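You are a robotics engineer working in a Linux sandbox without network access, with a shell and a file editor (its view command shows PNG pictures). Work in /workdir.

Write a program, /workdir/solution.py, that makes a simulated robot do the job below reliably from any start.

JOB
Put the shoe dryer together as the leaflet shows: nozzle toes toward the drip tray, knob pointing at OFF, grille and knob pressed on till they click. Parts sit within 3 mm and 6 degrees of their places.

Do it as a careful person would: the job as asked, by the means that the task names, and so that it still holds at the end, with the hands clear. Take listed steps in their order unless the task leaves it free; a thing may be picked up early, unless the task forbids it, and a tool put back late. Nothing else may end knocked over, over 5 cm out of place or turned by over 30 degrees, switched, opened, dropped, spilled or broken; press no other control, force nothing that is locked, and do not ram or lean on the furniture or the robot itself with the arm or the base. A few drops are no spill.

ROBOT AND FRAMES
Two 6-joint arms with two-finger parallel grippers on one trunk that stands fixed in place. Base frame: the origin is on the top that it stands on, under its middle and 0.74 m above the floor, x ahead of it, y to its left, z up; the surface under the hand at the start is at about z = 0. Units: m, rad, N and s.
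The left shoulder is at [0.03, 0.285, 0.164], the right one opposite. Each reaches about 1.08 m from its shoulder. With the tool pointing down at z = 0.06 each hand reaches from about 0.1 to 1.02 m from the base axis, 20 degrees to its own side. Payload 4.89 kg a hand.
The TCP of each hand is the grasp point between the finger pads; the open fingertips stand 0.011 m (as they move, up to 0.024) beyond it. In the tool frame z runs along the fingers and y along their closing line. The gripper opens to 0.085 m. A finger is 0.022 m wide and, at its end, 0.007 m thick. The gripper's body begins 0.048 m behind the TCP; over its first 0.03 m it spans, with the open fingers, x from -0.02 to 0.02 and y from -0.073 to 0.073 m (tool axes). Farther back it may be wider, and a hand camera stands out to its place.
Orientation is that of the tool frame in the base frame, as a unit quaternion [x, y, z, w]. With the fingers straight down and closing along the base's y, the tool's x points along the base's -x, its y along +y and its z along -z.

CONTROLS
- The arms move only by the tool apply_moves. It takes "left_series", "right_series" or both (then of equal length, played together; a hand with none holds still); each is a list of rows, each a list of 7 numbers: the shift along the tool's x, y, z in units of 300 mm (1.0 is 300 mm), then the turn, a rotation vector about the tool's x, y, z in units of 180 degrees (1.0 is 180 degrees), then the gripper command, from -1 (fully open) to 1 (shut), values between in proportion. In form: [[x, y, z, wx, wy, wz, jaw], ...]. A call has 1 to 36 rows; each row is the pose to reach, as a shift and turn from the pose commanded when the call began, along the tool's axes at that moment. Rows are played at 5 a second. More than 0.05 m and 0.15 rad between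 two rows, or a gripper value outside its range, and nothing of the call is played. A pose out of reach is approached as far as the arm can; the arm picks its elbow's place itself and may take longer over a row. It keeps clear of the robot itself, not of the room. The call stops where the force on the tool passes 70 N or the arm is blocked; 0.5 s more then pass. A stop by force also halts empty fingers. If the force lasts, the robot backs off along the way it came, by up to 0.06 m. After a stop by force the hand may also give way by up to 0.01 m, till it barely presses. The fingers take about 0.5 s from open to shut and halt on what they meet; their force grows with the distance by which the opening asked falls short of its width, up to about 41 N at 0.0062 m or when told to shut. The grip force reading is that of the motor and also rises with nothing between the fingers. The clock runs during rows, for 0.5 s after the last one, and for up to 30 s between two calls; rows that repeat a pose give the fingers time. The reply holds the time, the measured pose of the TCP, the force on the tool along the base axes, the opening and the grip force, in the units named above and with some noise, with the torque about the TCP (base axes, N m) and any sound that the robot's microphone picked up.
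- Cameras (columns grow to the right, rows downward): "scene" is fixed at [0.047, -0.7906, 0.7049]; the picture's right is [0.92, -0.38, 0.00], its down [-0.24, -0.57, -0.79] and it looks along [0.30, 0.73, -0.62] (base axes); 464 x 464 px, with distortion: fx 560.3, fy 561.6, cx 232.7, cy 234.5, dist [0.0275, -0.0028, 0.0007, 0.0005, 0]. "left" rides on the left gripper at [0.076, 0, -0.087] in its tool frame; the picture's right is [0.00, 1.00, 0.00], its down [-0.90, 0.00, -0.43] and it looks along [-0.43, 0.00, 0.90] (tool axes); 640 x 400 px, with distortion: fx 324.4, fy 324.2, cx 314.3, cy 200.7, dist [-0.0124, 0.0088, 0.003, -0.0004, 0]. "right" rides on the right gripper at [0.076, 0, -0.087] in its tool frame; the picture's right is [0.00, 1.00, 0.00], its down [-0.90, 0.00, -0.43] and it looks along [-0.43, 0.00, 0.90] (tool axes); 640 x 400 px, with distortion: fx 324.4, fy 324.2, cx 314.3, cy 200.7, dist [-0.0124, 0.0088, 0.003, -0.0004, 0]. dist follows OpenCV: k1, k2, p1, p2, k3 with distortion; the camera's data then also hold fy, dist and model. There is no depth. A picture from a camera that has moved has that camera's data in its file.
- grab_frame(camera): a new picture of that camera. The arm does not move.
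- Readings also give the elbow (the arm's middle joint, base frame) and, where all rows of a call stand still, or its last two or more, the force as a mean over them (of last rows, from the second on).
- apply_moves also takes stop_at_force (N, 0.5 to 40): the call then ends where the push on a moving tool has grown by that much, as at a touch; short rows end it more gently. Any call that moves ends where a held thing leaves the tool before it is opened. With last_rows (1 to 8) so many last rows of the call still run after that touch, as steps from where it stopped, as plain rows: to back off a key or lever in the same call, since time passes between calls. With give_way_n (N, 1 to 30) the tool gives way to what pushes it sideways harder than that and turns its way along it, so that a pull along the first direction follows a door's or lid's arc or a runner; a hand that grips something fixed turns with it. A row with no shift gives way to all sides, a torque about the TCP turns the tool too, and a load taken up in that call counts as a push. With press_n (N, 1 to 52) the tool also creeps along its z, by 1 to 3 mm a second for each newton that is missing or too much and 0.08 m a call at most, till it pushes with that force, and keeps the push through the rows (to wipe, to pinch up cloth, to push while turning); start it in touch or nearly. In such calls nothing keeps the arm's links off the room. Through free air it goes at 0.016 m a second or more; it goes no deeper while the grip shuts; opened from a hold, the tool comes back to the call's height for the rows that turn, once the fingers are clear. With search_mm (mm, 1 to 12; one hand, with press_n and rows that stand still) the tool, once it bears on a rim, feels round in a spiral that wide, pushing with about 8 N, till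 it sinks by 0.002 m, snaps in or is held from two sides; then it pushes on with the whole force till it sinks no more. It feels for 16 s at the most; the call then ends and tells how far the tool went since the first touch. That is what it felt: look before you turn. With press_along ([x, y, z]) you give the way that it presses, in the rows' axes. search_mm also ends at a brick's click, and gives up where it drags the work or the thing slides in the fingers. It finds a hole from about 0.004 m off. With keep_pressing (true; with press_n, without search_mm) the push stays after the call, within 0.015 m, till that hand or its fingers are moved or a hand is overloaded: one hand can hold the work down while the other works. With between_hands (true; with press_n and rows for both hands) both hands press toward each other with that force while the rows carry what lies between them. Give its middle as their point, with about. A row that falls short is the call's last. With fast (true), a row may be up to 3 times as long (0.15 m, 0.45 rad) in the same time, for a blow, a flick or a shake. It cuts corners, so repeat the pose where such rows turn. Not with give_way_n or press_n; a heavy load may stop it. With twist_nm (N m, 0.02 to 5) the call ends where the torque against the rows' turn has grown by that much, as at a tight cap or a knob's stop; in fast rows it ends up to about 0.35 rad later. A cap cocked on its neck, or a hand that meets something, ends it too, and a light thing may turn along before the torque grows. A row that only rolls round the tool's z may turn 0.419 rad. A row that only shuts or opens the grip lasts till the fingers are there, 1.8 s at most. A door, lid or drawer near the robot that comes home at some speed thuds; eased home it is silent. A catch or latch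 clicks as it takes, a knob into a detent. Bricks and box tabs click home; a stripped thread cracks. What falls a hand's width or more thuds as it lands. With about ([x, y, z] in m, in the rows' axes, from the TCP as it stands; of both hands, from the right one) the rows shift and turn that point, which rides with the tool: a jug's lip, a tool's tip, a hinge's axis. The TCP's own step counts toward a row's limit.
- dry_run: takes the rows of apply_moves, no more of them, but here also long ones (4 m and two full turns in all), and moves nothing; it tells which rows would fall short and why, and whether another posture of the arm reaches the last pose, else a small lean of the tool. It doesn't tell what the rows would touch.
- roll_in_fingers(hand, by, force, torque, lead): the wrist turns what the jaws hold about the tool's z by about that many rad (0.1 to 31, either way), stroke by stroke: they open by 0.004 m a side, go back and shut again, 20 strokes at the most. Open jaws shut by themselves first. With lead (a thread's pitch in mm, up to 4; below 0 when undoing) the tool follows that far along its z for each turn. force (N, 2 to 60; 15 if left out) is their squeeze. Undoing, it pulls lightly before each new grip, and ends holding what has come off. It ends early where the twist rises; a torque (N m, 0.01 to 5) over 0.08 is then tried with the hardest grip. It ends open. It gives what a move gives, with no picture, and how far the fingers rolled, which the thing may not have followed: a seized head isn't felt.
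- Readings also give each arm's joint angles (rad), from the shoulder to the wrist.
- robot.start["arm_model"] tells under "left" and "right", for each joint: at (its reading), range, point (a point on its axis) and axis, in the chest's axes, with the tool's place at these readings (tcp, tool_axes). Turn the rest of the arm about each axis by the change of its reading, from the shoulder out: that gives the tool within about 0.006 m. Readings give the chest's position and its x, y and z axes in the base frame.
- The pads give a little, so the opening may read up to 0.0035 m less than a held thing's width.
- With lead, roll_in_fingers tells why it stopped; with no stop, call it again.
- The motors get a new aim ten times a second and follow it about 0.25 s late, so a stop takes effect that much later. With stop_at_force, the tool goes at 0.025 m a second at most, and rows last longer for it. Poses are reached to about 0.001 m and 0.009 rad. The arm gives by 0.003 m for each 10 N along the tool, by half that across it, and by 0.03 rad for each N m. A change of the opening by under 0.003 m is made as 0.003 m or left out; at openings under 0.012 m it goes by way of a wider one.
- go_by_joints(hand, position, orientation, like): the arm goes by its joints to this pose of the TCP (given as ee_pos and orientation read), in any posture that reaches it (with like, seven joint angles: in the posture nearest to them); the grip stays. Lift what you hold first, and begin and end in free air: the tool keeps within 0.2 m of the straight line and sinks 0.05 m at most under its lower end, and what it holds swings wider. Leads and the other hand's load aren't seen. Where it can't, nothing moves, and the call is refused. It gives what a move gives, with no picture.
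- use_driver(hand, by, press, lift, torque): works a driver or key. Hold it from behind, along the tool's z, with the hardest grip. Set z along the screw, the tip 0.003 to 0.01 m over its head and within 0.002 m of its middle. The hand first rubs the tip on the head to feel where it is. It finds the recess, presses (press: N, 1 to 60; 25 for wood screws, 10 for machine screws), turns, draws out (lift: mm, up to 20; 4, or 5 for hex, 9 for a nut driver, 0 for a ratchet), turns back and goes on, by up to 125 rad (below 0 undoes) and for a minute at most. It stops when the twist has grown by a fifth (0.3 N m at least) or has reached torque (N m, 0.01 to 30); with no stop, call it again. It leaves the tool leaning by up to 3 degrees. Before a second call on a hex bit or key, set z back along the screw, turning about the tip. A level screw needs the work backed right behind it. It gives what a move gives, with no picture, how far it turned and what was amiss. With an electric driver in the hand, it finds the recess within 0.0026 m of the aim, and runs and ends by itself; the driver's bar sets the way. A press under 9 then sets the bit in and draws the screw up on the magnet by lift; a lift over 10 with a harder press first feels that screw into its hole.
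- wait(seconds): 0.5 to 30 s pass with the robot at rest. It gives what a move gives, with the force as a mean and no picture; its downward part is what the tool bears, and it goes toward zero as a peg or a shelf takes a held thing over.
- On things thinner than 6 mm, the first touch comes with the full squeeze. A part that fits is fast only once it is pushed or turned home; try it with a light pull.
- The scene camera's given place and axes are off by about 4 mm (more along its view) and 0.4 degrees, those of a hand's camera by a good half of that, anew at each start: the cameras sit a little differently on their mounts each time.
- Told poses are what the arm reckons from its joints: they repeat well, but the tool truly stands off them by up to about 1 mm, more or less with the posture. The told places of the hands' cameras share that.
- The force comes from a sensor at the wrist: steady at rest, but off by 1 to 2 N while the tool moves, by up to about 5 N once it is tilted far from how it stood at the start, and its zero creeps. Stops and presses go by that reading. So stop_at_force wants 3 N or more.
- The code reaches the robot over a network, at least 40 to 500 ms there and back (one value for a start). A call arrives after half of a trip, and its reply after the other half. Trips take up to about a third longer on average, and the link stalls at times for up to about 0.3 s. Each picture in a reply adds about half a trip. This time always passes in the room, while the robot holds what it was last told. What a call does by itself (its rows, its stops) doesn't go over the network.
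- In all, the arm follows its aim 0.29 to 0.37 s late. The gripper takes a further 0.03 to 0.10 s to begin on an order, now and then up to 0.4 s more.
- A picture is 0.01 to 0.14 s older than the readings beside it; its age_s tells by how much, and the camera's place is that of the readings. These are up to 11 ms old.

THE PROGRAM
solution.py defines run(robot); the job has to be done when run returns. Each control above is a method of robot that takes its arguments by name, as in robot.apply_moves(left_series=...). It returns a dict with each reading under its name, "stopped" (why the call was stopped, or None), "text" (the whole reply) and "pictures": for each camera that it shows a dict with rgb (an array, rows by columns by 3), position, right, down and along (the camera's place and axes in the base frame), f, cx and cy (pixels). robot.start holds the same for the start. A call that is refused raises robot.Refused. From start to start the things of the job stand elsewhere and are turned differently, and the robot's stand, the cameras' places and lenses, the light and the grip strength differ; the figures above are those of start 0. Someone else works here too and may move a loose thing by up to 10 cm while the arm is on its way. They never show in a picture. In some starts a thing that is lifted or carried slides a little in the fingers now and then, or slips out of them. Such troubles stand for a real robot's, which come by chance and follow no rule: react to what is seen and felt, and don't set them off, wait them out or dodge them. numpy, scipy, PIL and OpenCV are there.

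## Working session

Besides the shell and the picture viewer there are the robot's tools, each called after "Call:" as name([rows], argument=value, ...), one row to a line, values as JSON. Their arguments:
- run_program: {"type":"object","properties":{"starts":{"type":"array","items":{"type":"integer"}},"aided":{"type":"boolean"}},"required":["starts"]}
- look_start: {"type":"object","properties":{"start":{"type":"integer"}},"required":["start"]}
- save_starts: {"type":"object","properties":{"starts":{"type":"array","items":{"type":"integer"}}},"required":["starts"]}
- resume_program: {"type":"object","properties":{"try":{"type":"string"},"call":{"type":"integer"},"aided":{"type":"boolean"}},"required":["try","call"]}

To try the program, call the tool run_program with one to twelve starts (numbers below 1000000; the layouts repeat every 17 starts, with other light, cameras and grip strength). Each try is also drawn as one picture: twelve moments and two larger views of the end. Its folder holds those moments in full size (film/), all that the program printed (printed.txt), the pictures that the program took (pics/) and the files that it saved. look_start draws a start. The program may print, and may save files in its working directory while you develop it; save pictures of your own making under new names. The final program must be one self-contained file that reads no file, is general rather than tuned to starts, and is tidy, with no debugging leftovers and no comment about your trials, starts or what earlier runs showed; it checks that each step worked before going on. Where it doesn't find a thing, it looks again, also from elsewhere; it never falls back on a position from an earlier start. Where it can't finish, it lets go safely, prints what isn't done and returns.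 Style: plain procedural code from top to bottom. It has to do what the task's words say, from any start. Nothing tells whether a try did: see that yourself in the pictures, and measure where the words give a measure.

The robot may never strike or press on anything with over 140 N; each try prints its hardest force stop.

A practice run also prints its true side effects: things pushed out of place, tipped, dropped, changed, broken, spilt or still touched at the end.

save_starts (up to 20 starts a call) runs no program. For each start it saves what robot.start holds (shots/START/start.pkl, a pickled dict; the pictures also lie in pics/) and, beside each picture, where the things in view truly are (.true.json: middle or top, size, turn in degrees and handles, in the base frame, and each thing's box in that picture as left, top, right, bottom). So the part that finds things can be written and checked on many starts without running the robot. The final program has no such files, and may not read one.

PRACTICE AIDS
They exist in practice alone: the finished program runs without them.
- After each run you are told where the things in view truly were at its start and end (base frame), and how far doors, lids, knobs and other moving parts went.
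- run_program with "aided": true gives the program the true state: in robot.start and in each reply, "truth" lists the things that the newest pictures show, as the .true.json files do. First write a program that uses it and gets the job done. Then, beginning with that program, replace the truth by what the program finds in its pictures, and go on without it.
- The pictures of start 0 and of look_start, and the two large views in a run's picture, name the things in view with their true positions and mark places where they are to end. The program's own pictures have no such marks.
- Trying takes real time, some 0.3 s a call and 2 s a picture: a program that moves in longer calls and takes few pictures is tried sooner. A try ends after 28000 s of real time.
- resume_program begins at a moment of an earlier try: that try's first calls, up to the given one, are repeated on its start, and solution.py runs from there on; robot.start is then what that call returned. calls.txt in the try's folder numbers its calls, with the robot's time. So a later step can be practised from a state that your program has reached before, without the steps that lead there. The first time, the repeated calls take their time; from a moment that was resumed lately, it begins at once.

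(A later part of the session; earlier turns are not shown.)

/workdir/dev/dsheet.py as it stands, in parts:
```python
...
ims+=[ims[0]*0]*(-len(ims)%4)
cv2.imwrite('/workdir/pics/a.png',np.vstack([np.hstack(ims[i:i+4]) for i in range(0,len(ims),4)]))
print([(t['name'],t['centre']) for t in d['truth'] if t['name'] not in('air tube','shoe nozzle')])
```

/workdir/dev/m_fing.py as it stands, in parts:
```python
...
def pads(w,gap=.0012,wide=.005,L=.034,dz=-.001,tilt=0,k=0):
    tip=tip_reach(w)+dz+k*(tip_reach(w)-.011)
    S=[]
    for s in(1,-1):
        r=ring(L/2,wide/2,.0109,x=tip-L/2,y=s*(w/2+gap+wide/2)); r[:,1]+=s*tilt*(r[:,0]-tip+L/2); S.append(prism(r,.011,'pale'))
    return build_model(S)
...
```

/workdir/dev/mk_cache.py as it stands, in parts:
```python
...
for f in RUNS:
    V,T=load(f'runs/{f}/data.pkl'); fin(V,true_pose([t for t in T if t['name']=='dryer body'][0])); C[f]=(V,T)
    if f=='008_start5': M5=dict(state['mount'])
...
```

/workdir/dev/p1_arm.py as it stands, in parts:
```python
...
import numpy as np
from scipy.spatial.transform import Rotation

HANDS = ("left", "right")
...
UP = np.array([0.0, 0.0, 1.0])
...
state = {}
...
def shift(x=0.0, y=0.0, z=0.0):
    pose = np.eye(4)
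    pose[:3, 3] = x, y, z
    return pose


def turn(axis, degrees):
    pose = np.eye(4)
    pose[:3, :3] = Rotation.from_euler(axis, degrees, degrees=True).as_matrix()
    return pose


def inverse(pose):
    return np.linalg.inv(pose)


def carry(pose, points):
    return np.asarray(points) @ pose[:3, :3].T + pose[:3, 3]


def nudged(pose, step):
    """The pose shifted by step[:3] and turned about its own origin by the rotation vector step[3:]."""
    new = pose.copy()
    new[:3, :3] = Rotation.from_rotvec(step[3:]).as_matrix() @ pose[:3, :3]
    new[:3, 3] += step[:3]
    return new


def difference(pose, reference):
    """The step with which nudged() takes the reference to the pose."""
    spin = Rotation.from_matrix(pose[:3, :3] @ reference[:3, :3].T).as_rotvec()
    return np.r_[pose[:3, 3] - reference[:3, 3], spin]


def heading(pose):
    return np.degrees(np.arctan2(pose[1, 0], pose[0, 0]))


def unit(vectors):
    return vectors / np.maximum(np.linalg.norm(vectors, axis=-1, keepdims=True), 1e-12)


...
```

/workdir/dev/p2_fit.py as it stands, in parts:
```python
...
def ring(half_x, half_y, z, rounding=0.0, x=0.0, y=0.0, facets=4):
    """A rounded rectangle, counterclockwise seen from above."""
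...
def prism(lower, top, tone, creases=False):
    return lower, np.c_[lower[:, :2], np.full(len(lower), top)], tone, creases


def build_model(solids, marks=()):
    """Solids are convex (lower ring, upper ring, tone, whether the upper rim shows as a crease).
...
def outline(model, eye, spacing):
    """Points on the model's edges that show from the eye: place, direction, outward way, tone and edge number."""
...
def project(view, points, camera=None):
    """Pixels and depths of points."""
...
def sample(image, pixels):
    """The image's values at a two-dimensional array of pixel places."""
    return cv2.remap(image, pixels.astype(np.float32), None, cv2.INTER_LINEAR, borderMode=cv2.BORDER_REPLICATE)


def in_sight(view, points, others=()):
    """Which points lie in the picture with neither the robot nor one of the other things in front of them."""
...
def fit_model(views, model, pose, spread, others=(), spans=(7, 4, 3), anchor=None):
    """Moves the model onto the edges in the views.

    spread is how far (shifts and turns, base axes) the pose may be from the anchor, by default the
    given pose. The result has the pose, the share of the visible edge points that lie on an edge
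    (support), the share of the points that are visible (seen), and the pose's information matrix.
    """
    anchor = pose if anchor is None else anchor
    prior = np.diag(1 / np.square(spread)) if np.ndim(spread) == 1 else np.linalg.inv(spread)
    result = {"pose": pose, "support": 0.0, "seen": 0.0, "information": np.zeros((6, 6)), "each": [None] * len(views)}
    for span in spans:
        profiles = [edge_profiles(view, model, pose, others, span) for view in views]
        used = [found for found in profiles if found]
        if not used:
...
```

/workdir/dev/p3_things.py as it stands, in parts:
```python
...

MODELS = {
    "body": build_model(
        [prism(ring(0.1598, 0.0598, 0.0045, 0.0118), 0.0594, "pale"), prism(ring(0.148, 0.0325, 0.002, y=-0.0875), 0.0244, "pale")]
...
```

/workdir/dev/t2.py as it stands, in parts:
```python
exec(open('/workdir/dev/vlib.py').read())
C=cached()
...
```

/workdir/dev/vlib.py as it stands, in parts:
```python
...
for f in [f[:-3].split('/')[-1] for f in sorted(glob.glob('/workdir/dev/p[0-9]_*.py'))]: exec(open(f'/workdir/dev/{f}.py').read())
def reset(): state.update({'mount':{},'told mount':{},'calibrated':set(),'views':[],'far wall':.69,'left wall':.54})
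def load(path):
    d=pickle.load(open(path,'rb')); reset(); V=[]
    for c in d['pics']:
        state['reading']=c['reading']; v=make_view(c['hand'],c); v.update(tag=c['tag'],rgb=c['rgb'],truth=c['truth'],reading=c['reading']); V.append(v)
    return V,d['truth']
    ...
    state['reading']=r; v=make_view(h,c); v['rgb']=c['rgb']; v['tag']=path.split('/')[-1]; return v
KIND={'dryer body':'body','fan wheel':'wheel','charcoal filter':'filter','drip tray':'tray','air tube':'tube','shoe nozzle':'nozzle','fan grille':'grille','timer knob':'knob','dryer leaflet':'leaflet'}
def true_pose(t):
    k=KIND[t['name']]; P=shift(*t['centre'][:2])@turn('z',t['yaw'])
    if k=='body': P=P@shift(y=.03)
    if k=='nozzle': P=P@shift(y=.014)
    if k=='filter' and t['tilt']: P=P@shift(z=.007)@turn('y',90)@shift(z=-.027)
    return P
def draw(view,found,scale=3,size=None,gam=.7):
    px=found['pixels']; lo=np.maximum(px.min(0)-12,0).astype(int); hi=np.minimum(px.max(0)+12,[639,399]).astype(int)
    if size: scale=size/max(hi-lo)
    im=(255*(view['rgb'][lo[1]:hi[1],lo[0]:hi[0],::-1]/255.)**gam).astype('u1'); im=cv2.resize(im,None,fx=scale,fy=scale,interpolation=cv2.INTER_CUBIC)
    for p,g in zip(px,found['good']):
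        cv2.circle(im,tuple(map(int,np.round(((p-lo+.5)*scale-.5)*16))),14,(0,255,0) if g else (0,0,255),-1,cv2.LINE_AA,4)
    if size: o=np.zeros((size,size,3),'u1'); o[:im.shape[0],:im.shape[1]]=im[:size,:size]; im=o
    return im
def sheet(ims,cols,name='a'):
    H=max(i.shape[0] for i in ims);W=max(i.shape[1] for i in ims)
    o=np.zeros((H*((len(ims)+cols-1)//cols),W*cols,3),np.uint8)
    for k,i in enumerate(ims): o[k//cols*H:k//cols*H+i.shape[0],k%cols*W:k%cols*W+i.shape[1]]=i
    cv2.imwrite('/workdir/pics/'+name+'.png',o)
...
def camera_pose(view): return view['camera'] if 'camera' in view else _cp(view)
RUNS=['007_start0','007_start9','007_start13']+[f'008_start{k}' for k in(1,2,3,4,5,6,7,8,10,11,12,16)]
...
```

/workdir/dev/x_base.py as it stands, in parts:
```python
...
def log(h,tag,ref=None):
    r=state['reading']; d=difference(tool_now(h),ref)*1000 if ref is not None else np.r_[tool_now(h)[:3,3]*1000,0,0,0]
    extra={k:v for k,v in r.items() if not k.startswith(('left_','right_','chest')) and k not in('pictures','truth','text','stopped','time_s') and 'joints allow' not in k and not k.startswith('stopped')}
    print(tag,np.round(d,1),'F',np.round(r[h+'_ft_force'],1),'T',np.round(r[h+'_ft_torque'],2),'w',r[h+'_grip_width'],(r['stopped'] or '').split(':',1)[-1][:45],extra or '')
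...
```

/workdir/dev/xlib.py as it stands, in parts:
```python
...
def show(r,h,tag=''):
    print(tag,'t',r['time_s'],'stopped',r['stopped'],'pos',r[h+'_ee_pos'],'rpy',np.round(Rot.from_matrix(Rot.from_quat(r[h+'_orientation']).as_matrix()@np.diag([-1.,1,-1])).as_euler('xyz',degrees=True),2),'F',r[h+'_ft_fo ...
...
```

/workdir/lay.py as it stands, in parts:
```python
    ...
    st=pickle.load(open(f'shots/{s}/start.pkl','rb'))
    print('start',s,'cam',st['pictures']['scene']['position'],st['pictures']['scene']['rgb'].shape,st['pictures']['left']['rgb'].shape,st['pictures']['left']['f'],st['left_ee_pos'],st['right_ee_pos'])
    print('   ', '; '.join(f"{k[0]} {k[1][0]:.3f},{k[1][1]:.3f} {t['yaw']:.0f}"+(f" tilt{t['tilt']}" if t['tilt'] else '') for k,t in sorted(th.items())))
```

```bash
cd /workdir; python3 - <<'E'
s=open('dev/p3_things.py').read()
s=s.replace('''MODELS = {
''','''LEAFLET_FACE = shift(0, -0.0964, 0.0065) @ turn("x", 60) @ shift(y=0.1495)

MODELS = {
    "leaflet": build_model([(*(carry(LEAFLET_FACE, ring(0.2097, 0.1495, z)) for z in (-0.005, 0)), "light", False)]),
''')
s+='''
# For each kind: its colour class, the turn after which it looks the same (0 if it is round),
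# and the directions in its own frame that point up when it rests on the table, upright first.
KINDS = {
    "body": ("grey", 360, [(0, 0, 1)]),
    "leaflet": ("pale", 360, [(0, 0, 1)]),
    "tray": ("blue", 180, [(0, 0, 1), (0, 1, 0)]),
    "nozzle": ("blue", 360, [(0, 0, 1), (1, 0, 0.03), (-1, 0, 0.03), (0, 0.952, 0.306), (0, -0.92, -0.39)]),
    "wheel": ("red", 0, [(0, 0, 1)]),
    "filter": ("green", 180, [(0, 0, 1), (1, 0, 0), (0, 1, 0)]),
    "grille": ("dark", 0, [(0, 0, 1)]),
    "tube": ("dark", 180, [(0, 0, 1), (1, 0, 0), (0, 1, 0), (0, 0, -1)]),
    "knob": ("dark", 0, [(0, 0, 1), (1, 0, 0)]),
}


def resting(kind, up):
    """The pose of a thing that rests on the table with its middle over the origin."""
    pose = np.eye(4)
    pose[:3, :3] = Rotation.align_vectors([UP], [unit(np.array(up, float))])[0].as_matrix()
    corners = carry(pose, MODELS[kind]["corners"])
    return shift(*-(corners.min(0) + corners.max(0))[:2] / 2, 0 if up[2] == 1 else -corners[:, 2].min()) @ pose


def model_distance(kind, pose, points):
    """About how far the points lie outside the thing; below zero inside it."""
    hulls = MODELS[kind]["hulls"]
    local = carry(inverse(pose), points)
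    return np.min([(local @ hull[:, :3].T - hull[:, 3]).max(-1) for hull in hulls], 0)


def middle(thing):
    return carry(thing["pose"], MODELS[thing["kind"]]["middle"])


def is_upright(pose):
    return pose[2, 2] > 0.98
'''
open('dev/p3_things.py','w').write(s)
E
cat > dev/p4_find.py <<'E'

# ---------------------------------------------------------------- finding things

CELL = 0.005
LAYERS = np.array([0.003, 0.009, 0.018, 0.034, 0.052, 0.072, 0.09])
VOXELS = np.stack(np.meshgrid(LAYERS, np.arange(-0.14, 0.8, CELL), np.arange(-0.7, 0.72, CELL), indexing="ij"), -1)[..., [1, 2, 0]]
COLOURS = ("grey", "pale", "dark", "blue", "red", "green", "table")
STANDING = (0.006, 0.006, 0.0004, 0.003, 0.003, 0.2)
TOPPLED = (0.006, 0.006, 0.002, 0.06, 0.06, 0.2)


def ramp(values, low, high):
    return np.clip((values - low) / (high - low), 0, 1)


def colour_classes(view):
    """How well each pixel fits each colour class, judged against the colour of the table top."""
    if "classes" not in view:
        logs = np.log(view["image"] + 8)
        tints = logs @ np.array([[1 / 3, -1, -0.5], [1 / 3, 0, 1], [1 / 3, 1, -0.5]], np.float32)
        ground = VOXELS[0, 20:130:2, 45:245:2].reshape(-1, 3)
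        ground = ground[in_sight(view, ground)]
        if len(ground) > 200 or view["hand"] not in state["table tint"]:
            top = sample(tints, project(view, ground)[0][None])[0]
            top = top[np.abs(top[:, 2] - np.median(top[:, 2])) < 0.06]
            state["table tint"][view["hand"]] = np.median(top[top[:, 1] < np.percentile(top[:, 1], 20) + 0.06], 0)
        bright, blue, green = np.moveaxis(tints - state["table tint"][view["hand"]], -1, 0)
        plain = ramp(blue, 0.55, 0.45) * ramp(np.abs(green), 0.17, 0.11)
        grey = plain * np.maximum(ramp(blue, 0.06, 0.13), ramp(bright, -0.65, -0.95))
        dark = grey * ramp(bright, 0.05, -0.25)
        view["classes"] = np.stack([
            grey, grey - dark, dark, ramp(blue, 0.42, 0.58), ramp(green, -0.13, -0.22) * ramp(blue, 0.1, -0.1),
            np.maximum(ramp(green, 0.08, 0.2), 0.4 * dark), plain - grey], -1).astype(np.float16)
    return view["classes"]


def colours_at(views, points, others=()):
    """The mean fit to each colour class of the pixels on which the points show, and in how many views they show."""
    total, count = np.zeros((len(points), len(COLOURS)), np.float32), np.zeros(len(points), np.float32)
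    for view in views:
        seen = np.flatnonzero(in_sight(view, points, others))
        u, v = np.round(project(view, points[seen])[0]).astype(int).T
        total[seen] += colour_classes(view)[v, u]
        count[seen] += 1
    return total / (count[:, None] + 0.2), count


def colour_votes(views, others):
    votes = colours_at(views, VOXELS.reshape(-1, 3), others)[0].reshape(VOXELS.shape[:3] + (-1,))
    return {name: np.ascontiguousarray(votes[..., k]) for k, name in enumerate(COLOURS)}


def likely_poses(votes, kind, up):
    """(score, pose) wherever the thing's colour fills its shape and ends around it."""
    colour, period, _ = KINDS[kind]
    rest = resting(kind, up)
    size = np.linalg.norm(MODELS[kind]["half"])
    cells = np.arange(-int(size / CELL) - 4, int(size / CELL) + 5) * CELL
    points = np.stack(np.meshgrid(LAYERS, cells, cells, indexing="ij"), -1)[..., [1, 2, 0]]
    yaws = np.arange(0, (period if abs(up[2]) == 1 else 360) or 1, 6 if size > 0.1 else 15)
    scores = []
    for yaw in yaws:
        distance = model_distance(kind, turn("z", yaw) @ rest, points)
        inside = distance < 0.001
        around = (distance > 0.005) & (distance < 0.017) & inside.any((1, 2))[:, None, None]
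        kernel = np.float32(inside / inside.sum() - 0.6 * around / around.sum())
        scores.append(sum(cv2.filter2D(layer, -1, part, borderType=cv2.BORDER_CONSTANT)
                          for layer, part in zip(votes[colour], kernel) if part.any()))
    scores = np.array(scores)
    peaks = (scores == maximum_filter(scores, (3, 7, 7), mode="wrap")) & (scores > 0.15)
    return [(scores[k, i, j], shift(*VOXELS[0, i, j, :2]) @ turn("z", yaws[k]) @ rest) for k, i, j in np.argwhere(peaks)]


def aim_pointer(views, pose, others):
    """The knob's pose, turned about its axis so that its pointer lies on the light line of its top."""
    angles = np.arange(0, 360, 4)
    line = [(0, y, 0.0203) for y in (0.005, 0.008, 0.011)]
    points = np.array([carry(pose @ turn("z", angle), line) for angle in angles])
    light = np.zeros(len(angles))
    for view in views:
        if in_sight(view, points.reshape(-1, 3), others).all():
            values = np.log(sample(view["image"], project(view, points)[0]).mean(-1) + 8).mean(1)
            light += (values - np.median(values)) / np.linalg.norm(camera_pose(view)[:3, 3] - pose[:3, 3]) ** 2
    return pose @ turn("z", angles[np.argmax(light)])


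def fit_thing(views, kind, pose, others, spans=(10, 6, 3), spread=None):
    """Fits a thing near the pose; the result's worth also counts whether the thing's colour fills its outline."""
    model = MODELS[kind]
    spread = spread or (STANDING if is_upright(pose) else TOPPLED)
    views = [view for view in views if in_sight(view, carry(pose, model["corners"][::3])).any()]
    fit = fit_model(views, model, pose, spread, others, spans)
    if kind == "knob" and is_upright(pose):
        fit = fit_model(views, model, aim_pointer(views, fit["pose"], others), spread, others, (3, 3))
    core = np.concatenate([0.8 * corners[::2] + 0.2 * corners.mean(0) for corners in model["rings"]])
    colours, count = colours_at(views, carry(fit["pose"], core), others)
    filled = colours[:, COLOURS.index(KINDS[kind][0])] @ count / max(count.sum(), 1)
    fit["worth"] = fit["support"] * ramp(filled, 0.1, 0.5) * ramp(fit["seen"], 0.15, 0.4)
    return fit


def overlaps(thing, things):
    core = np.concatenate([0.6 * corners[::2] + 0.4 * corners.mean(0) for corners in MODELS[thing["kind"]]["rings"]])
    core = np.r_[carry(thing["pose"], core), [middle(thing)]]
    return any(model_distance(other["kind"], other["pose"], core).min() < -0.001 for other in things)


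def detect(views, votes, kind, wanted, known, least=0.62):
    """Up to the wanted number of things of a kind, besides the known things. Upright ones are tried first."""
    found, fits = [], []
    for ups, enough in ((KINDS[kind][2][:1], max(least, 0.85)), (KINDS[kind][2][1:], least)):
        hints = sorted((hint for up in ups for hint in likely_poses(votes, kind, up)), key=lambda hint: -hint[0])
        hints = [pose for _, pose in hints if not overlaps({"kind": kind, "pose": pose}, known + found)]
        tried = 0
        for pose in hints:
            if len(found) == wanted or tried >= 4 + 3 * wanted + 2 * len(ups):
                break
            if not overlaps({"kind": kind, "pose": pose}, found):
                tried += 1
                fits.append(dict(fit_thing(views, kind, pose, known + found), kind=kind))
                if fits[-1]["worth"] > 0.9 and not overlaps(fits[-1], known + found):
                    found.append(fits[-1])
        for fit in sorted(fits, key=lambda fit: -fit["worth"]):
            if len(found) < wanted and fit["worth"] > enough and not overlaps(fit, known + found):
                found.append(fit)
        if len(found) == wanted:
            break
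    return [{"kind": kind, "pose": fit["pose"], "worth": fit["worth"]} for fit in found]


# ---------------------------------------------------------------- calibrating the hand cameras

PAD_FRAME = np.array([[0, 0, 1, 0], [0, -1, 0, 0], [1, 0, 0, 0], [0, 0, 0, 1.0]])
PADS = build_model([prism(ring(0.0171, 0.0025, 0.0112, x=-0.0094, y=y), 0.0113, "pale") for y in (0.0467, -0.0467)])


def calibrate(hand, views, body, others):
    """Corrects the camera's place on the hand, from views of the body and of the open finger pads.

    Gives the body's pose as this camera now sees it, and how well the views agree with it.
    """
    for spans in ((12, 7, 4, 3), (4, 3)):
        mount = state["mount"][hand]
        normal = np.diag(1 / np.square([0.003] * 3 + [0.005] * 3 + [0.01, 0.01, 0.03]))
        pull = -normal @ np.r_[difference(mount, state["told mount"][hand]), 0, 0, 0]
        for number, view in enumerate(views):
            targets = [(MODELS["body"], body, others, [0.004] * 3 + [0.015] * 3, [4e-4, 4e-4, 5e-4, 0.004, 0.004, 0.001])]
            if number < 4:
                targets.append((PADS, view["tool"] @ PAD_FRAME, None, [0.003] * 3 + [0.006] * 3, [2e-4] * 3 + [0.012] * 3))
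            for model, pose, around, spread, noise in targets:
                fit = fit_model([view], model, pose, spread, around, spans)
                if fit["support"] < 0.4 or fit["seen"] < 0.4:
                    continue
                axes, lever = view["tool"][:3, :3], pose[:3, 3] - camera_pose(view)[:3, 3]
                slope = np.zeros((6, 9))
                slope[:3, :3] = slope[3:, 3:6] = -axes
                slope[:3, 3:6] = -np.cross(axes.T, lever).T
                slope[[0, 1, 5], [6, 7, 8]] = model is not PADS
                weight = np.linalg.inv(np.linalg.inv(fit["information"] + np.eye(6)) + np.diag(np.square(noise)))
                normal += slope.T @ weight @ slope
                pull += slope.T @ weight @ difference(fit["pose"], pose)
        step = np.linalg.solve(normal, pull)
        state["mount"][hand] = nudged(mount, step[:6])
        body = nudged(body, np.array([step[6], step[7], 0, 0, 0, step[8]]))
    return body, fit_model(views, MODELS["body"], body, STANDING, others, (3,))["support"]
E
sed -i 's/^from scipy.spatial.transform import Rotation/from scipy.ndimage import maximum_filter\nfrom scipy.spatial.transform import Rotation/' dev/p1_arm.py
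sed -i "s/'calibrated':set(),/'calibrated':set(),'table tint':{},/" dev/vlib.py
cat > dev/t_find.py <<'E'
exec(open('/workdir/dev/vlib.py').read())
for f in (sys.argv[1:] or RUNS):
    V,T=load(f'runs/{f}/data.pkl'); S=[v for v in V if v['tag']=='s']; t0=time.time(); out=[]
    def rep(x):
        c=[(np.linalg.norm(true_pose(t)[:2,3]-x['pose'][:2,3]),i) for i,t in enumerate(T) if KIND.get(t['name'])==x['kind']]; d,i=min(c); per=KINDS[x['kind']][1] or (360 if x['kind']=='knob' else .01)
        dy=(heading(x['pose'])-T[i]['yaw']+per/2)%per-per/2
        out.append(f"{x['kind'][:4]} {x['worth']:.2f} {d*1000:.1f}/{dy:.1f}"+('' if is_upright(x['pose']) else ' LY')+(' !!!' if d>.004 or abs(dy)>4 else ''))
    votes=colour_votes(S,[]); known=[]
    for k in('body','leaflet'):
        r=detect(S,votes,k,1,known,.3); known+=r; [rep(x) for x in r]
        if not r: out.append(k+' MISSING')
    t1=time.time()
    for h in HANDS:
        B,s=calibrate(h,[v for v in V if v['hand']==h and v['tag'] in('s','body')],known[0]['pose'],known[1:]); out.append(f'cal {s:.2f}')
    known[0]['pose']=B; S=[v for v in V if v['tag'] in('s','body')]; t2=time.time()
    votes=colour_votes(S,known); t3=time.time()
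    for k,n in(('tray',1),('nozzle',2),('wheel',1),('filter',1),('grille',1),('tube',4),('knob',1)):
        r=detect(S,votes,k,n,known); known+=r; [rep(x) for x in r]
        if len(r)<n: out.append(k+' MISSING')
    print(f[4:],' | '.join(out),np.diff([t0,t1,t2,t3,time.time()]).round(1),flush=True)
E
python3 dev/t_find.py 007_start0 008_start12 008_start8
```

```text
start0 body 0.77 1.7/-0.0 | leaf 0.54 581.0/-89.7 !!! | cal 0.99 | cal 1.00 | tray 0.95 1.4/-0.0 | nozz 0.94 1.1/-0.9 | nozz 0.98 0.1/-0.9 | whee 0.98 0.2/0.0 | filt 0.87 0.7/0.3 | gril 0.81 0.3/-0.0 | tube 0.86 0.1/-0.0 | tube 0.84 0.8/0.8 | tube 0.82 0.6/-0.4 | tube 0.77 0.5/0.5 | knob 0.96 0.4/0.3 [5.3 0.5 2.5 5.2]
start12 body 0.61 3.7/0.4 | leaf 0.48 547.5/-89.0 !!! | cal 0.99 | cal 0.98 | tray 0.96 0.8/-0.3 | nozz 0.95 0.9/-0.4 | nozz 0.93 1.0/-0.3 | whee 0.94 0.2/0.0 | filt 0.91 53.8/18.8 LY !!! | gril 0.90 0.8/-0.0 | tube 0.93 0.3/0.2 | tube 0.95 0.6/0.8 | tube 0.97 0.4/-0.5 | tube 0.84 0.4/-0.6 | knob 0.98 0.5/-1.2 [5.3 0.7 2.9 5.9]
start8 body 0.74 4.1/0.4 !!! | leaf 0.47 593.5/-88.9 !!! | cal 0.99 | cal 0.99 | tray 0.91 2.5/0.6 | nozz 0.88 0.4/-0.7 | nozz 0.86 0.9/-0.3 | whee 0.96 1.1/0.0 | filt 0.70 1.3/-0.3 | gril 0.89 0.6/0.0 | tube 0.93 0.6/0.3 | tube 0.90 0.6/-0.5 | tube 0.84 1.6/0.5 | tube 0.75 1.2/0.1 | knob 0.95 1.1/-0.1 [5.3 0.5 2.8 6.9]
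```

```bash
cd /workdir; cat > dev/t2.py <<'E'
exec(open('/workdir/dev/vlib.py').read())
pan=np.full((1000,1800,3),255,np.uint8)
for n,f in enumerate(RUNS):
    V,T=load(f'runs/{f}/data.pkl'); S=[v for v in V if v['tag']=='s']
    known=[{'kind':'leaflet','pose':true_pose(t)} for t in T if t['name']=='dryer leaflet'][:0]
    for side,(across,along) in enumerate([(np.arange(.48,.8,.002),np.arange(-.1,.68,.01)),(np.arange(.6,.92,.002),np.arange(-.5,.55,.01)),(np.arange(.42,.74,.002),np.arange(-.1,.68,.01))]):
        a,b=np.meshgrid(across,along,indexing='ij'); P=np.stack([(b,a,0*a),(a,b,0*a),(b,-a,0*a)][side],-1)
        rows=[];tb=[]
        for v in S:
            ok=in_sight(v,P.reshape(-1,3),known).reshape(a.shape); px=project(v,P)[0]
            L=np.log(sample(v['image'],px).mean(-1)+8); L[~ok]=np.nan; rows.append(L[:-3]-L[3:])
            c=sample(colour_classes(v)[...,6].astype(np.float32),px); c[~ok]=np.nan; tb.append(c)
        import warnings; warnings.simplefilter('ignore')
        R=np.concatenate(rows,1); d=np.nanmedian(R,1); t=np.nanmean(np.concatenate(tb,1),1); cnt=np.isfinite(R).sum(1)
        y0=60+n*62; x0=20+side*600
        for curve,sc,c in((d,100,(0,0,0)),(t,40,(0,0,255)),(cnt,.1,(255,0,0))):
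            pts=[(int(x0+i*3.5),int(y0-sc*x)) for i,x in enumerate(curve) if np.isfinite(x)]; cv2.polylines(pan,[np.array(pts,np.int32)],False,c,1)
        k=np.nanargmax(np.where(cnt>15,d,0)); cv2.putText(pan,f'{f[4:]} {across[k]+.003:.3f} {d[k]:.2f} n{cnt[k]}',(x0+330,y0-12),0,.5,(0,120,0),1)
cv2.imwrite('pics/a.png',pan)
E
python3 dev/t2.py
```

```text
(no output)
```

View /workdir/pics/a.png

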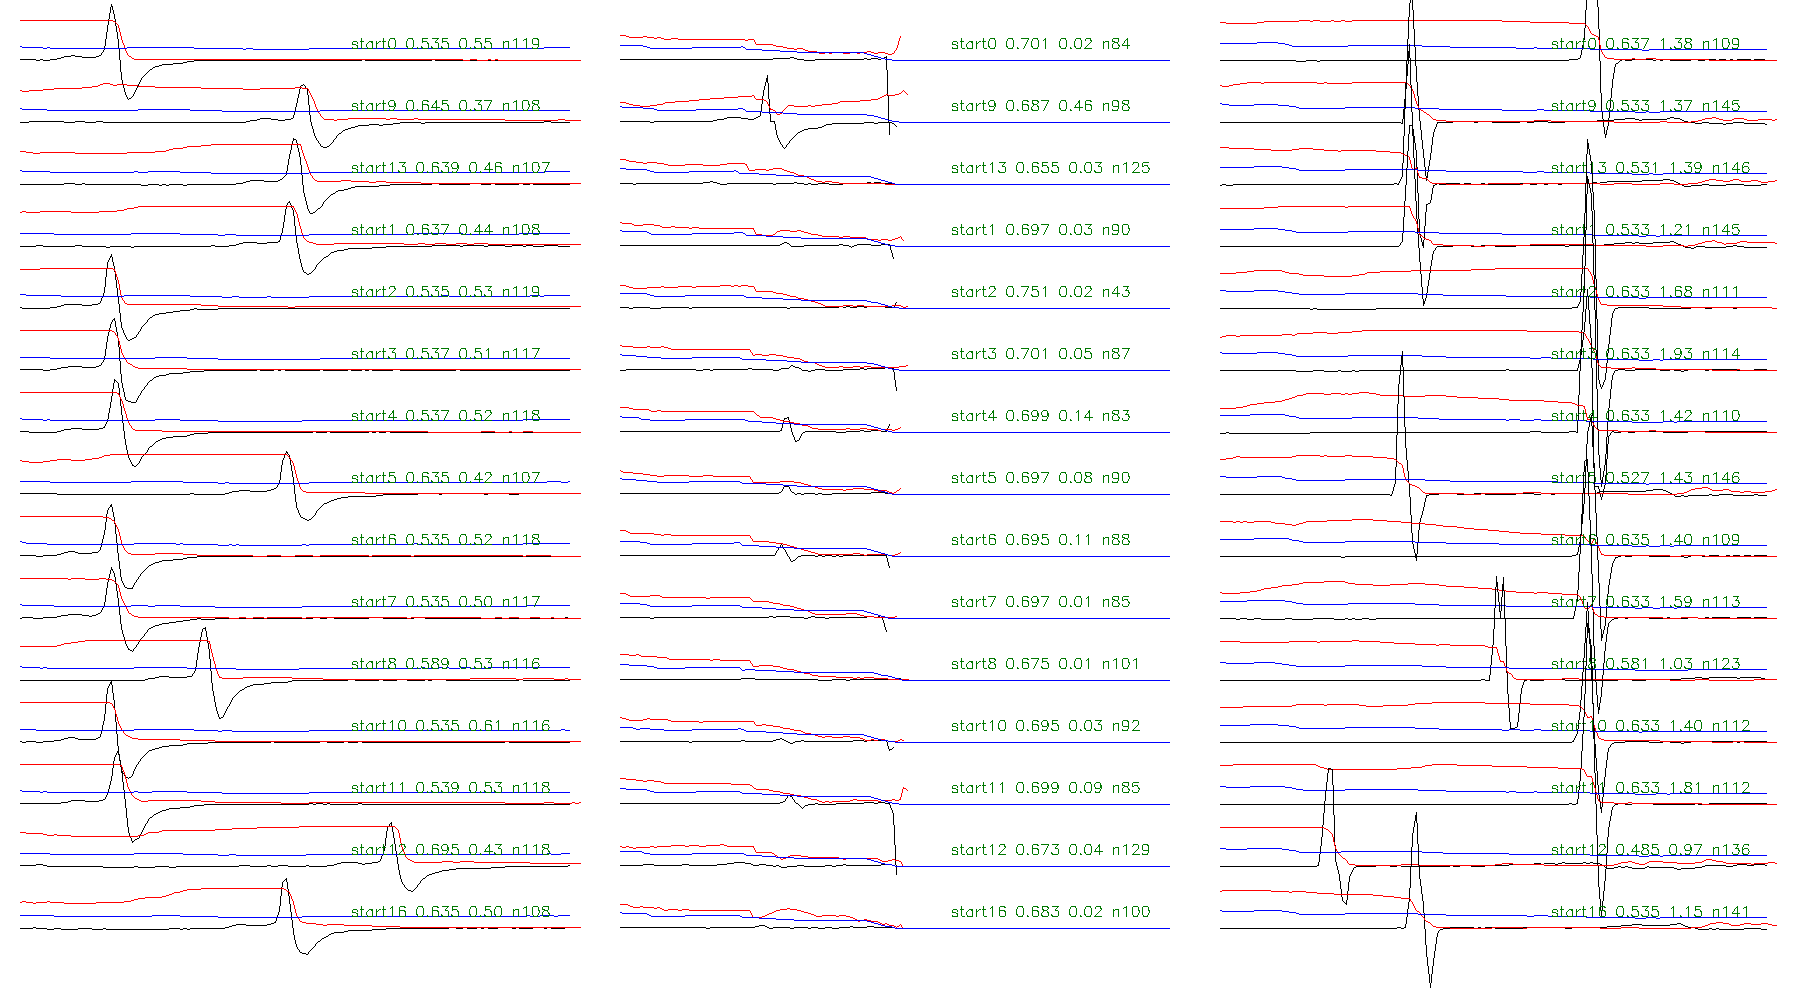

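```bash
cd /workdir; python3 - <<'E'
s=open('dev/p4_find.py').read()
s=s.replace('''def colour_votes(views, others):
    votes = colours_at(views, VOXELS.reshape(-1, 3), others)[0].reshape(VOXELS.shape[:3] + (-1,))
''','''def measure_table(views, others):
    """Sets the limits of the work space at the dark gaps along the table's edges, where these show."""
    for name, way, first, margin in (("left wall", (0, 1), 0.48, 0.003), ("far wall", (1, 0), 0.6, 0.003),
                                     ("right edge", (0, -1), 0.42, 0.0)):
        across = np.arange(first, first + 0.3, 0.002)
        along = np.arange(-0.1, 0.68, 0.01) if way[1] else np.arange(-0.5, 0.55, 0.01)
        points = across[:, None, None] * np.r_[way, 0] + along[:, None] * np.abs(np.r_[way[::-1], 0])
        drops, seen = 0, 0
        for view in views:
            shown = in_sight(view, points.reshape(-1, 3), others).reshape(points.shape[:2])
            shown = shown[:-3] & shown[3:]
            light = np.log(sample(view["image"], project(view, points)[0]).mean(-1) + 8)
            drops, seen = drops + (shown * np.clip(light[:-3] - light[3:], -0.6, 0.6)).sum(1), seen + shown.sum(1)
        drops = drops / (seen + 15)
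        if drops.max() > 0.15:
            state[name] = across[np.argmax(drops > 0.75 * drops.max())] + 0.003 + margin


def colour_votes(views, others):
    """For each colour class, its share in the views of each voxel over the table."""
    x, y = VOXELS[..., 0], VOXELS[..., 1]
    inside = (x < state["far wall"]) & (y < state["left wall"]) & (y > -state["right edge"])
    votes = np.zeros(inside.shape + (len(COLOURS),), np.float32)
    votes[inside] = colours_at(views, VOXELS[inside], others)[0]
''')
open('dev/p4_find.py','w').write(s)
s=open('dev/t_find.py').read()
s=s.replace("votes=colour_votes(S,[]); known=[]","measure_table(S,[]); votes=colour_votes(S,[]); known=[]")
s=s.replace("    votes=colour_votes(S,known); t3","    measure_table(S,known); out.append(str(np.round([state[k] for k in('left wall','far wall','right edge')],3))); votes=colour_votes(S,known); t3")
s=s.replace("np.linalg.norm(true_pose(t)[:2,3]-x['pose'][:2,3])","np.linalg.norm(np.array(t['centre'][:2])-middle(x)[:2]) if t['tilt'] else np.linalg.norm(true_pose(t)[:2,3]-x['pose'][:2,3])")
s=s.replace("""out.append(f"{x['kind'][:4]} {x['worth']:.2f} {d*1000:.1f}/{dy:.1f}"+""","""out.append(f"{x['kind'][:2]} {x['worth']:.2f}"+(f" {d*1000:.1f}/{dy:.1f}" if d>.002 or abs(dy)>2 else '')+""")
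open('dev/t_find.py','w').write(s)
E
sed -i "s/'far wall':.69,/'right edge':.66,'far wall':.69,/" dev/vlib.py
export OMP_NUM_THREADS=1 OPENBLAS_NUM_THREADS=1
(python3 dev/t_find.py 007_start0 007_start9 007_start13 008_start1 008_start2 008_start3 008_start4 008_start5 > /tmp/a.txt &  python3 dev/t_find.py 008_start6 008_start7 008_start8 008_start10 008_start11 008_start12 008_start16 > /tmp/b.txt; wait); cat /tmp/a.txt /tmp/b.txt
```

```text
start0 bo 0.77 | le 0.41 590.4/-0.1 !!! | cal 0.99 | cal 1.00 | [0.538 0.69  0.631] | tr 0.95 | no 0.94 | no 0.98 | wh 0.98 | fi 0.87 | gr 0.81 | tu 0.86 | tu 0.84 | tu 0.82 | tu 0.77 | kn 0.96 [5.7 0.5 2.7 6.2]
start9 bo 0.65 3.1/0.3 | le 0.31 39.6/-173.1 !!! | cal 0.99 | cal 0.99 | [0.638 0.688 0.531] | tr 0.95 | no 0.95 | no 0.94 | wh 0.97 | fi 0.81 | gr 0.90 | tu 0.99 | tu 0.89 | tu 0.89 | tu 0.82 | kn 0.98 [5.1 0.5 2.8 6.1]
start13 bo 0.75 2.9/-0.0 | leaflet MISSING | cal 0.99 | cal 0.99 | [0.638 0.69  0.531] | tr 0.92 | no 0.97 | no 0.99 | wh 0.97 | fi 0.65 | gr 0.92 | tu 0.94 | tu 0.90 | tu 0.93 | tu 0.82 | kn 0.97 [5.7 0.5 2.3 6.6]
start1 bo 0.71 | leaflet MISSING | cal 0.99 | cal 0.99 | [0.638 0.69  0.531] | tr 0.93 | no 0.98 | no 0.93 | wh 0.98 | fi 0.74 | gr 0.91 | tu 0.92 | tu 0.94 | tu 0.94 | tu 0.86 | kn 0.97 [5.2 0.5 2.4 4. ]
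start2 bo 0.90 2.9/-0.1 | le 0.92 2.4/0.0 | cal 0.94 | cal 0.61 | [0.54  0.69  0.627] | tr 0.89 | no 0.68 1.7/2.3 | nozzle MISSING | wheel MISSING | fi 0.74 | gr 0.71 | tu 0.88 | tu 0.87 | tu 0.81 | tu 0.80 | knob MISSING [4.6 0.5 2.9 9.1]
start3 bo 0.76 2.1/-0.2 | le 1.00 3.9/0.2 | cal 0.99 | cal 1.00 | [0.538 0.69  0.631] | tr 0.96 | no 0.99 | no 0.92 | wh 0.95 | fi 0.79 | gr 0.87 | tu 0.91 | tu 0.87 | tu 0.87 | tu 0.83 | kn 0.97 [5.3 0.6 2.9 6.7]
start4 bo 0.64 | leaflet MISSING | cal 0.99 | cal 0.99 | [0.54  0.69  0.629] | tr 0.95 | no 0.91 | no 0.88 | wh 0.96 | fi 0.77 | gr 0.88 | tu 0.93 | tu 0.89 | tu 0.85 | tu 0.84 | kn 1.00 [5.6 0.5 2.1 6.4]
start5 bo 0.64 | le 0.40 40.1/178.3 !!! | cal 0.99 | cal 0.99 | [0.638 0.69  0.529] | tr 0.95 | no 0.95 | no 0.97 | wh 0.95 | fi 0.70 | gr 0.89 | tu 0.88 | tu 0.87 | tu 0.86 | tu 0.85 | kn 0.98 [5.3 0.5 2.5 4.6]
start6 bo 0.80 2.8/-0.2 | le 0.39 46.9/179.7 !!! | cal 0.99 | cal 0.99 | [0.538 0.69  0.631] | tr 0.90 | no 0.94 | no 0.98 | wh 0.96 | fi 0.74 | gr 0.81 | tu 0.92 | tu 0.88 | tu 0.82 | tu 0.79 | kn 0.96 [6.  0.4 2.8 6.8]
start7 bo 0.69 2.8/0.0 | le 0.41 580.7/-3.9 !!! | cal 0.99 | cal 0.99 | [0.538 0.69  0.631] | tr 0.90 | no 0.99 | no 0.93 | wh 0.93 | fi 0.72 | gr 0.64 7.6/0.0 !!! | tu 0.85 | tu 0.84 | tu 0.75 | tu 0.70 | kn 0.98 0.7/3.0 [5.5 0.5 2.7 7.1]
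start8 bo 0.74 4.1/0.4 !!! | le 0.30 567.4/0.1 !!! | cal 0.99 | cal 0.99 | [0.59  0.69  0.581] | tr 0.91 2.5/0.6 | no 0.88 | no 0.86 | wh 0.96 | fi 0.70 | gr 0.89 | tu 0.93 | tu 0.90 | tu 0.84 | tu 0.75 | kn 0.95 [5.7 0.5 3.  7.2]
start10 bo 0.70 3.1/-0.5 | le 0.60 3.8/0.4 | cal 0.99 | cal 0.99 | [0.538 0.69  0.631] | tr 0.97 | no 0.95 | no 0.97 | wh 0.97 | fi 0.80 | gr 0.79 | tu 0.95 | tu 0.89 | tu 0.86 | tu 0.79 | kn 0.98 [5.9 0.5 2.8 6.9]
start11 bo 0.79 | leaflet MISSING | cal 0.92 | cal 0.97 | [0.538 0.69  0.629] | tr 0.85 | no 0.94 | no 0.91 | wh 0.96 | filter MISSING | gr 0.81 | tu 0.88 | tu 0.84 | tu 0.83 | tu 0.79 | kn 0.97 [5.  0.5 2.2 7.2]
start12 bo 0.61 3.7/0.4 | le 0.38 591.1/1.3 !!! | cal 0.99 | cal 0.98 | [0.69  0.69  0.481] | tr 0.96 | no 0.95 | no 0.93 | wh 0.94 | fi 0.91 0.5/18.8 LY !!! | gr 0.90 | tu 0.93 | tu 0.95 | tu 0.97 | tu 0.84 | kn 0.98 [5.  0.8 2.7 6.6]
start16 bo 0.72 | le 0.43 662.1/1.0 !!! | cal 0.99 | cal 0.98 | [0.638 0.69  0.531] | tr 0.98 | no 0.97 | no 0.94 | wh 0.95 | fi 0.70 | gr 0.94 | tu 0.95 | tu 0.97 | tu 0.99 | tu 0.88 | kn 0.96 [5.3 0.6 2.5 3.8]
```

```bash
cd /workdir; cat > dev/t2.py <<'E'
exec(open('/workdir/dev/vlib.py').read())
for f in RUNS:
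    d=pickle.load(open(f'runs/{f}/data.pkl','rb')); seen={}
    for i,c in enumerate(d['pics']):
        for t in c['truth']:
            if t['name'] not in KIND: continue
            L=seen.setdefault(t['name'],[])
            for e in L:
                if np.hypot(*np.subtract(e['c'],t['centre'])[:2])<.0015: e['last']=i; break
            else: L.append(dict(c=t['centre'],yaw=t['yaw'],first=i,last=i))
    for k,L in seen.items():
        if len(L)>{'air tube':4,'shoe nozzle':2}.get(k,1):
            print(f,k,L)
            i=max(e['first'] for e in L); j=min(e['last'] for e in L)
            for c in d['pics'][max(j-1,0):i+1]: print('    ',c['hand'],c['tag'],c['reading']['time_s'],c['reading']['left_ee_pos'],c['reading']['right_ee_pos'])
E
python3 dev/t2.py
```

```text
(no output)
```

```bash
cd /workdir; cat > dev/t2.py <<'E'
exec(open('/workdir/dev/vlib.py').read())
V,T=load('runs/008_start2/data.pkl'); B=true_pose([t for t in T if t['name']=='dryer body'][0])
ims=[]
for h in HANDS:
    vs=[v for v in V if v['hand']==h and v['tag'] in('s','body')]
    B2,s=calibrate(h,vs,B,[]); print(h,s,(difference(state['mount'][h],state['told mount'][h])*1000).round(1),(difference(B2,B)*1000).round(1))
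    for v in vs:
        r=fit_model([v],MODELS['body'],B2,[.004]*3+[.015]*3,[],(12,7,4,3)); print(v['tag'],round(r['support'],2),round(r['seen'],2),(difference(r['pose'],B2)*1000).round(1))
        if h=='right' and r['each'][0]: ims.append(draw(v,r['each'][0],size=450))
sheet(ims,4)
E
python3 dev/t2.py
```

```text
left 0.9861169541438788 [ 1.4  2.7 -1.1  3.9  1.9 -0.3] [ 0.6  0.4  0.   0.   0.  -3.8]
s 0.97 0.51 [-0.2 -0.2 -1.7  1.3  1.8  3. ]
s 1.0 1.0 [-0.2 -0.3 -0.9  1.   0.4 -0.4]
s 1.0 0.57 [ 0.  -0.1 -0.1 -0.1 -0.8 -0.3]
s 0.91 0.07 [-0.4 -0.2 -0.1 -0.3  0.4  1.6]
s 0.91 0.12 [ 0.3 -0.4 -0.6 -2.7  1.1  4.6]
body 1.0 0.85 [ 0.1 -0.3 -0.7  1.5 -0.9  0.1]
body 0.98 0.77 [-0.1  0.3 -0.8  2.4  0.5 -0.1]
body 1.0 0.76 [-0.2  0.1 -0.6 -1.9 -0.1 -0.7]
body 1.0 0.9 [ 0.4  0.2 -0.5  0.4  0.1  0.3]
right 0.6733789770438985 [ -0.6  -1.3  -2.6 -10.1   9.3  -4.6] [ 0.   0.2  0.   0.   0.  -4.2]
s 1.0 0.62 [-0.1  0.2  0.3  5.  12.  -1.8]
s 1.0 1.0 [-0.4  0.6 -1.8  9.3 11.2 -0.5]
s 1.0 0.46 [-1.2 -0.8 -4.2  7.3 12.  -3.6]
s 1.0 0.24 [ 0.3 -2.  -2.  -0.4  3.8 -4.9]
s 1.0 0.28 [ 0.6 -0.2  0.8  7.3 10.  -4.1]
body 1.0 0.85 [ 1.4 -0.6 -2.5  4.1 12.5 -1.3]
body 0.97 0.77 [ 1.3  1.4 -2.3 -8.3  9.6  0.9]
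body 1.0 0.77 [-0.6 -1.3 -2.1  9.1 -8.5  0.9]
body 1.0 0.9 [ -1.1   1.   -1.9  -8.  -10.4   3.2]
```

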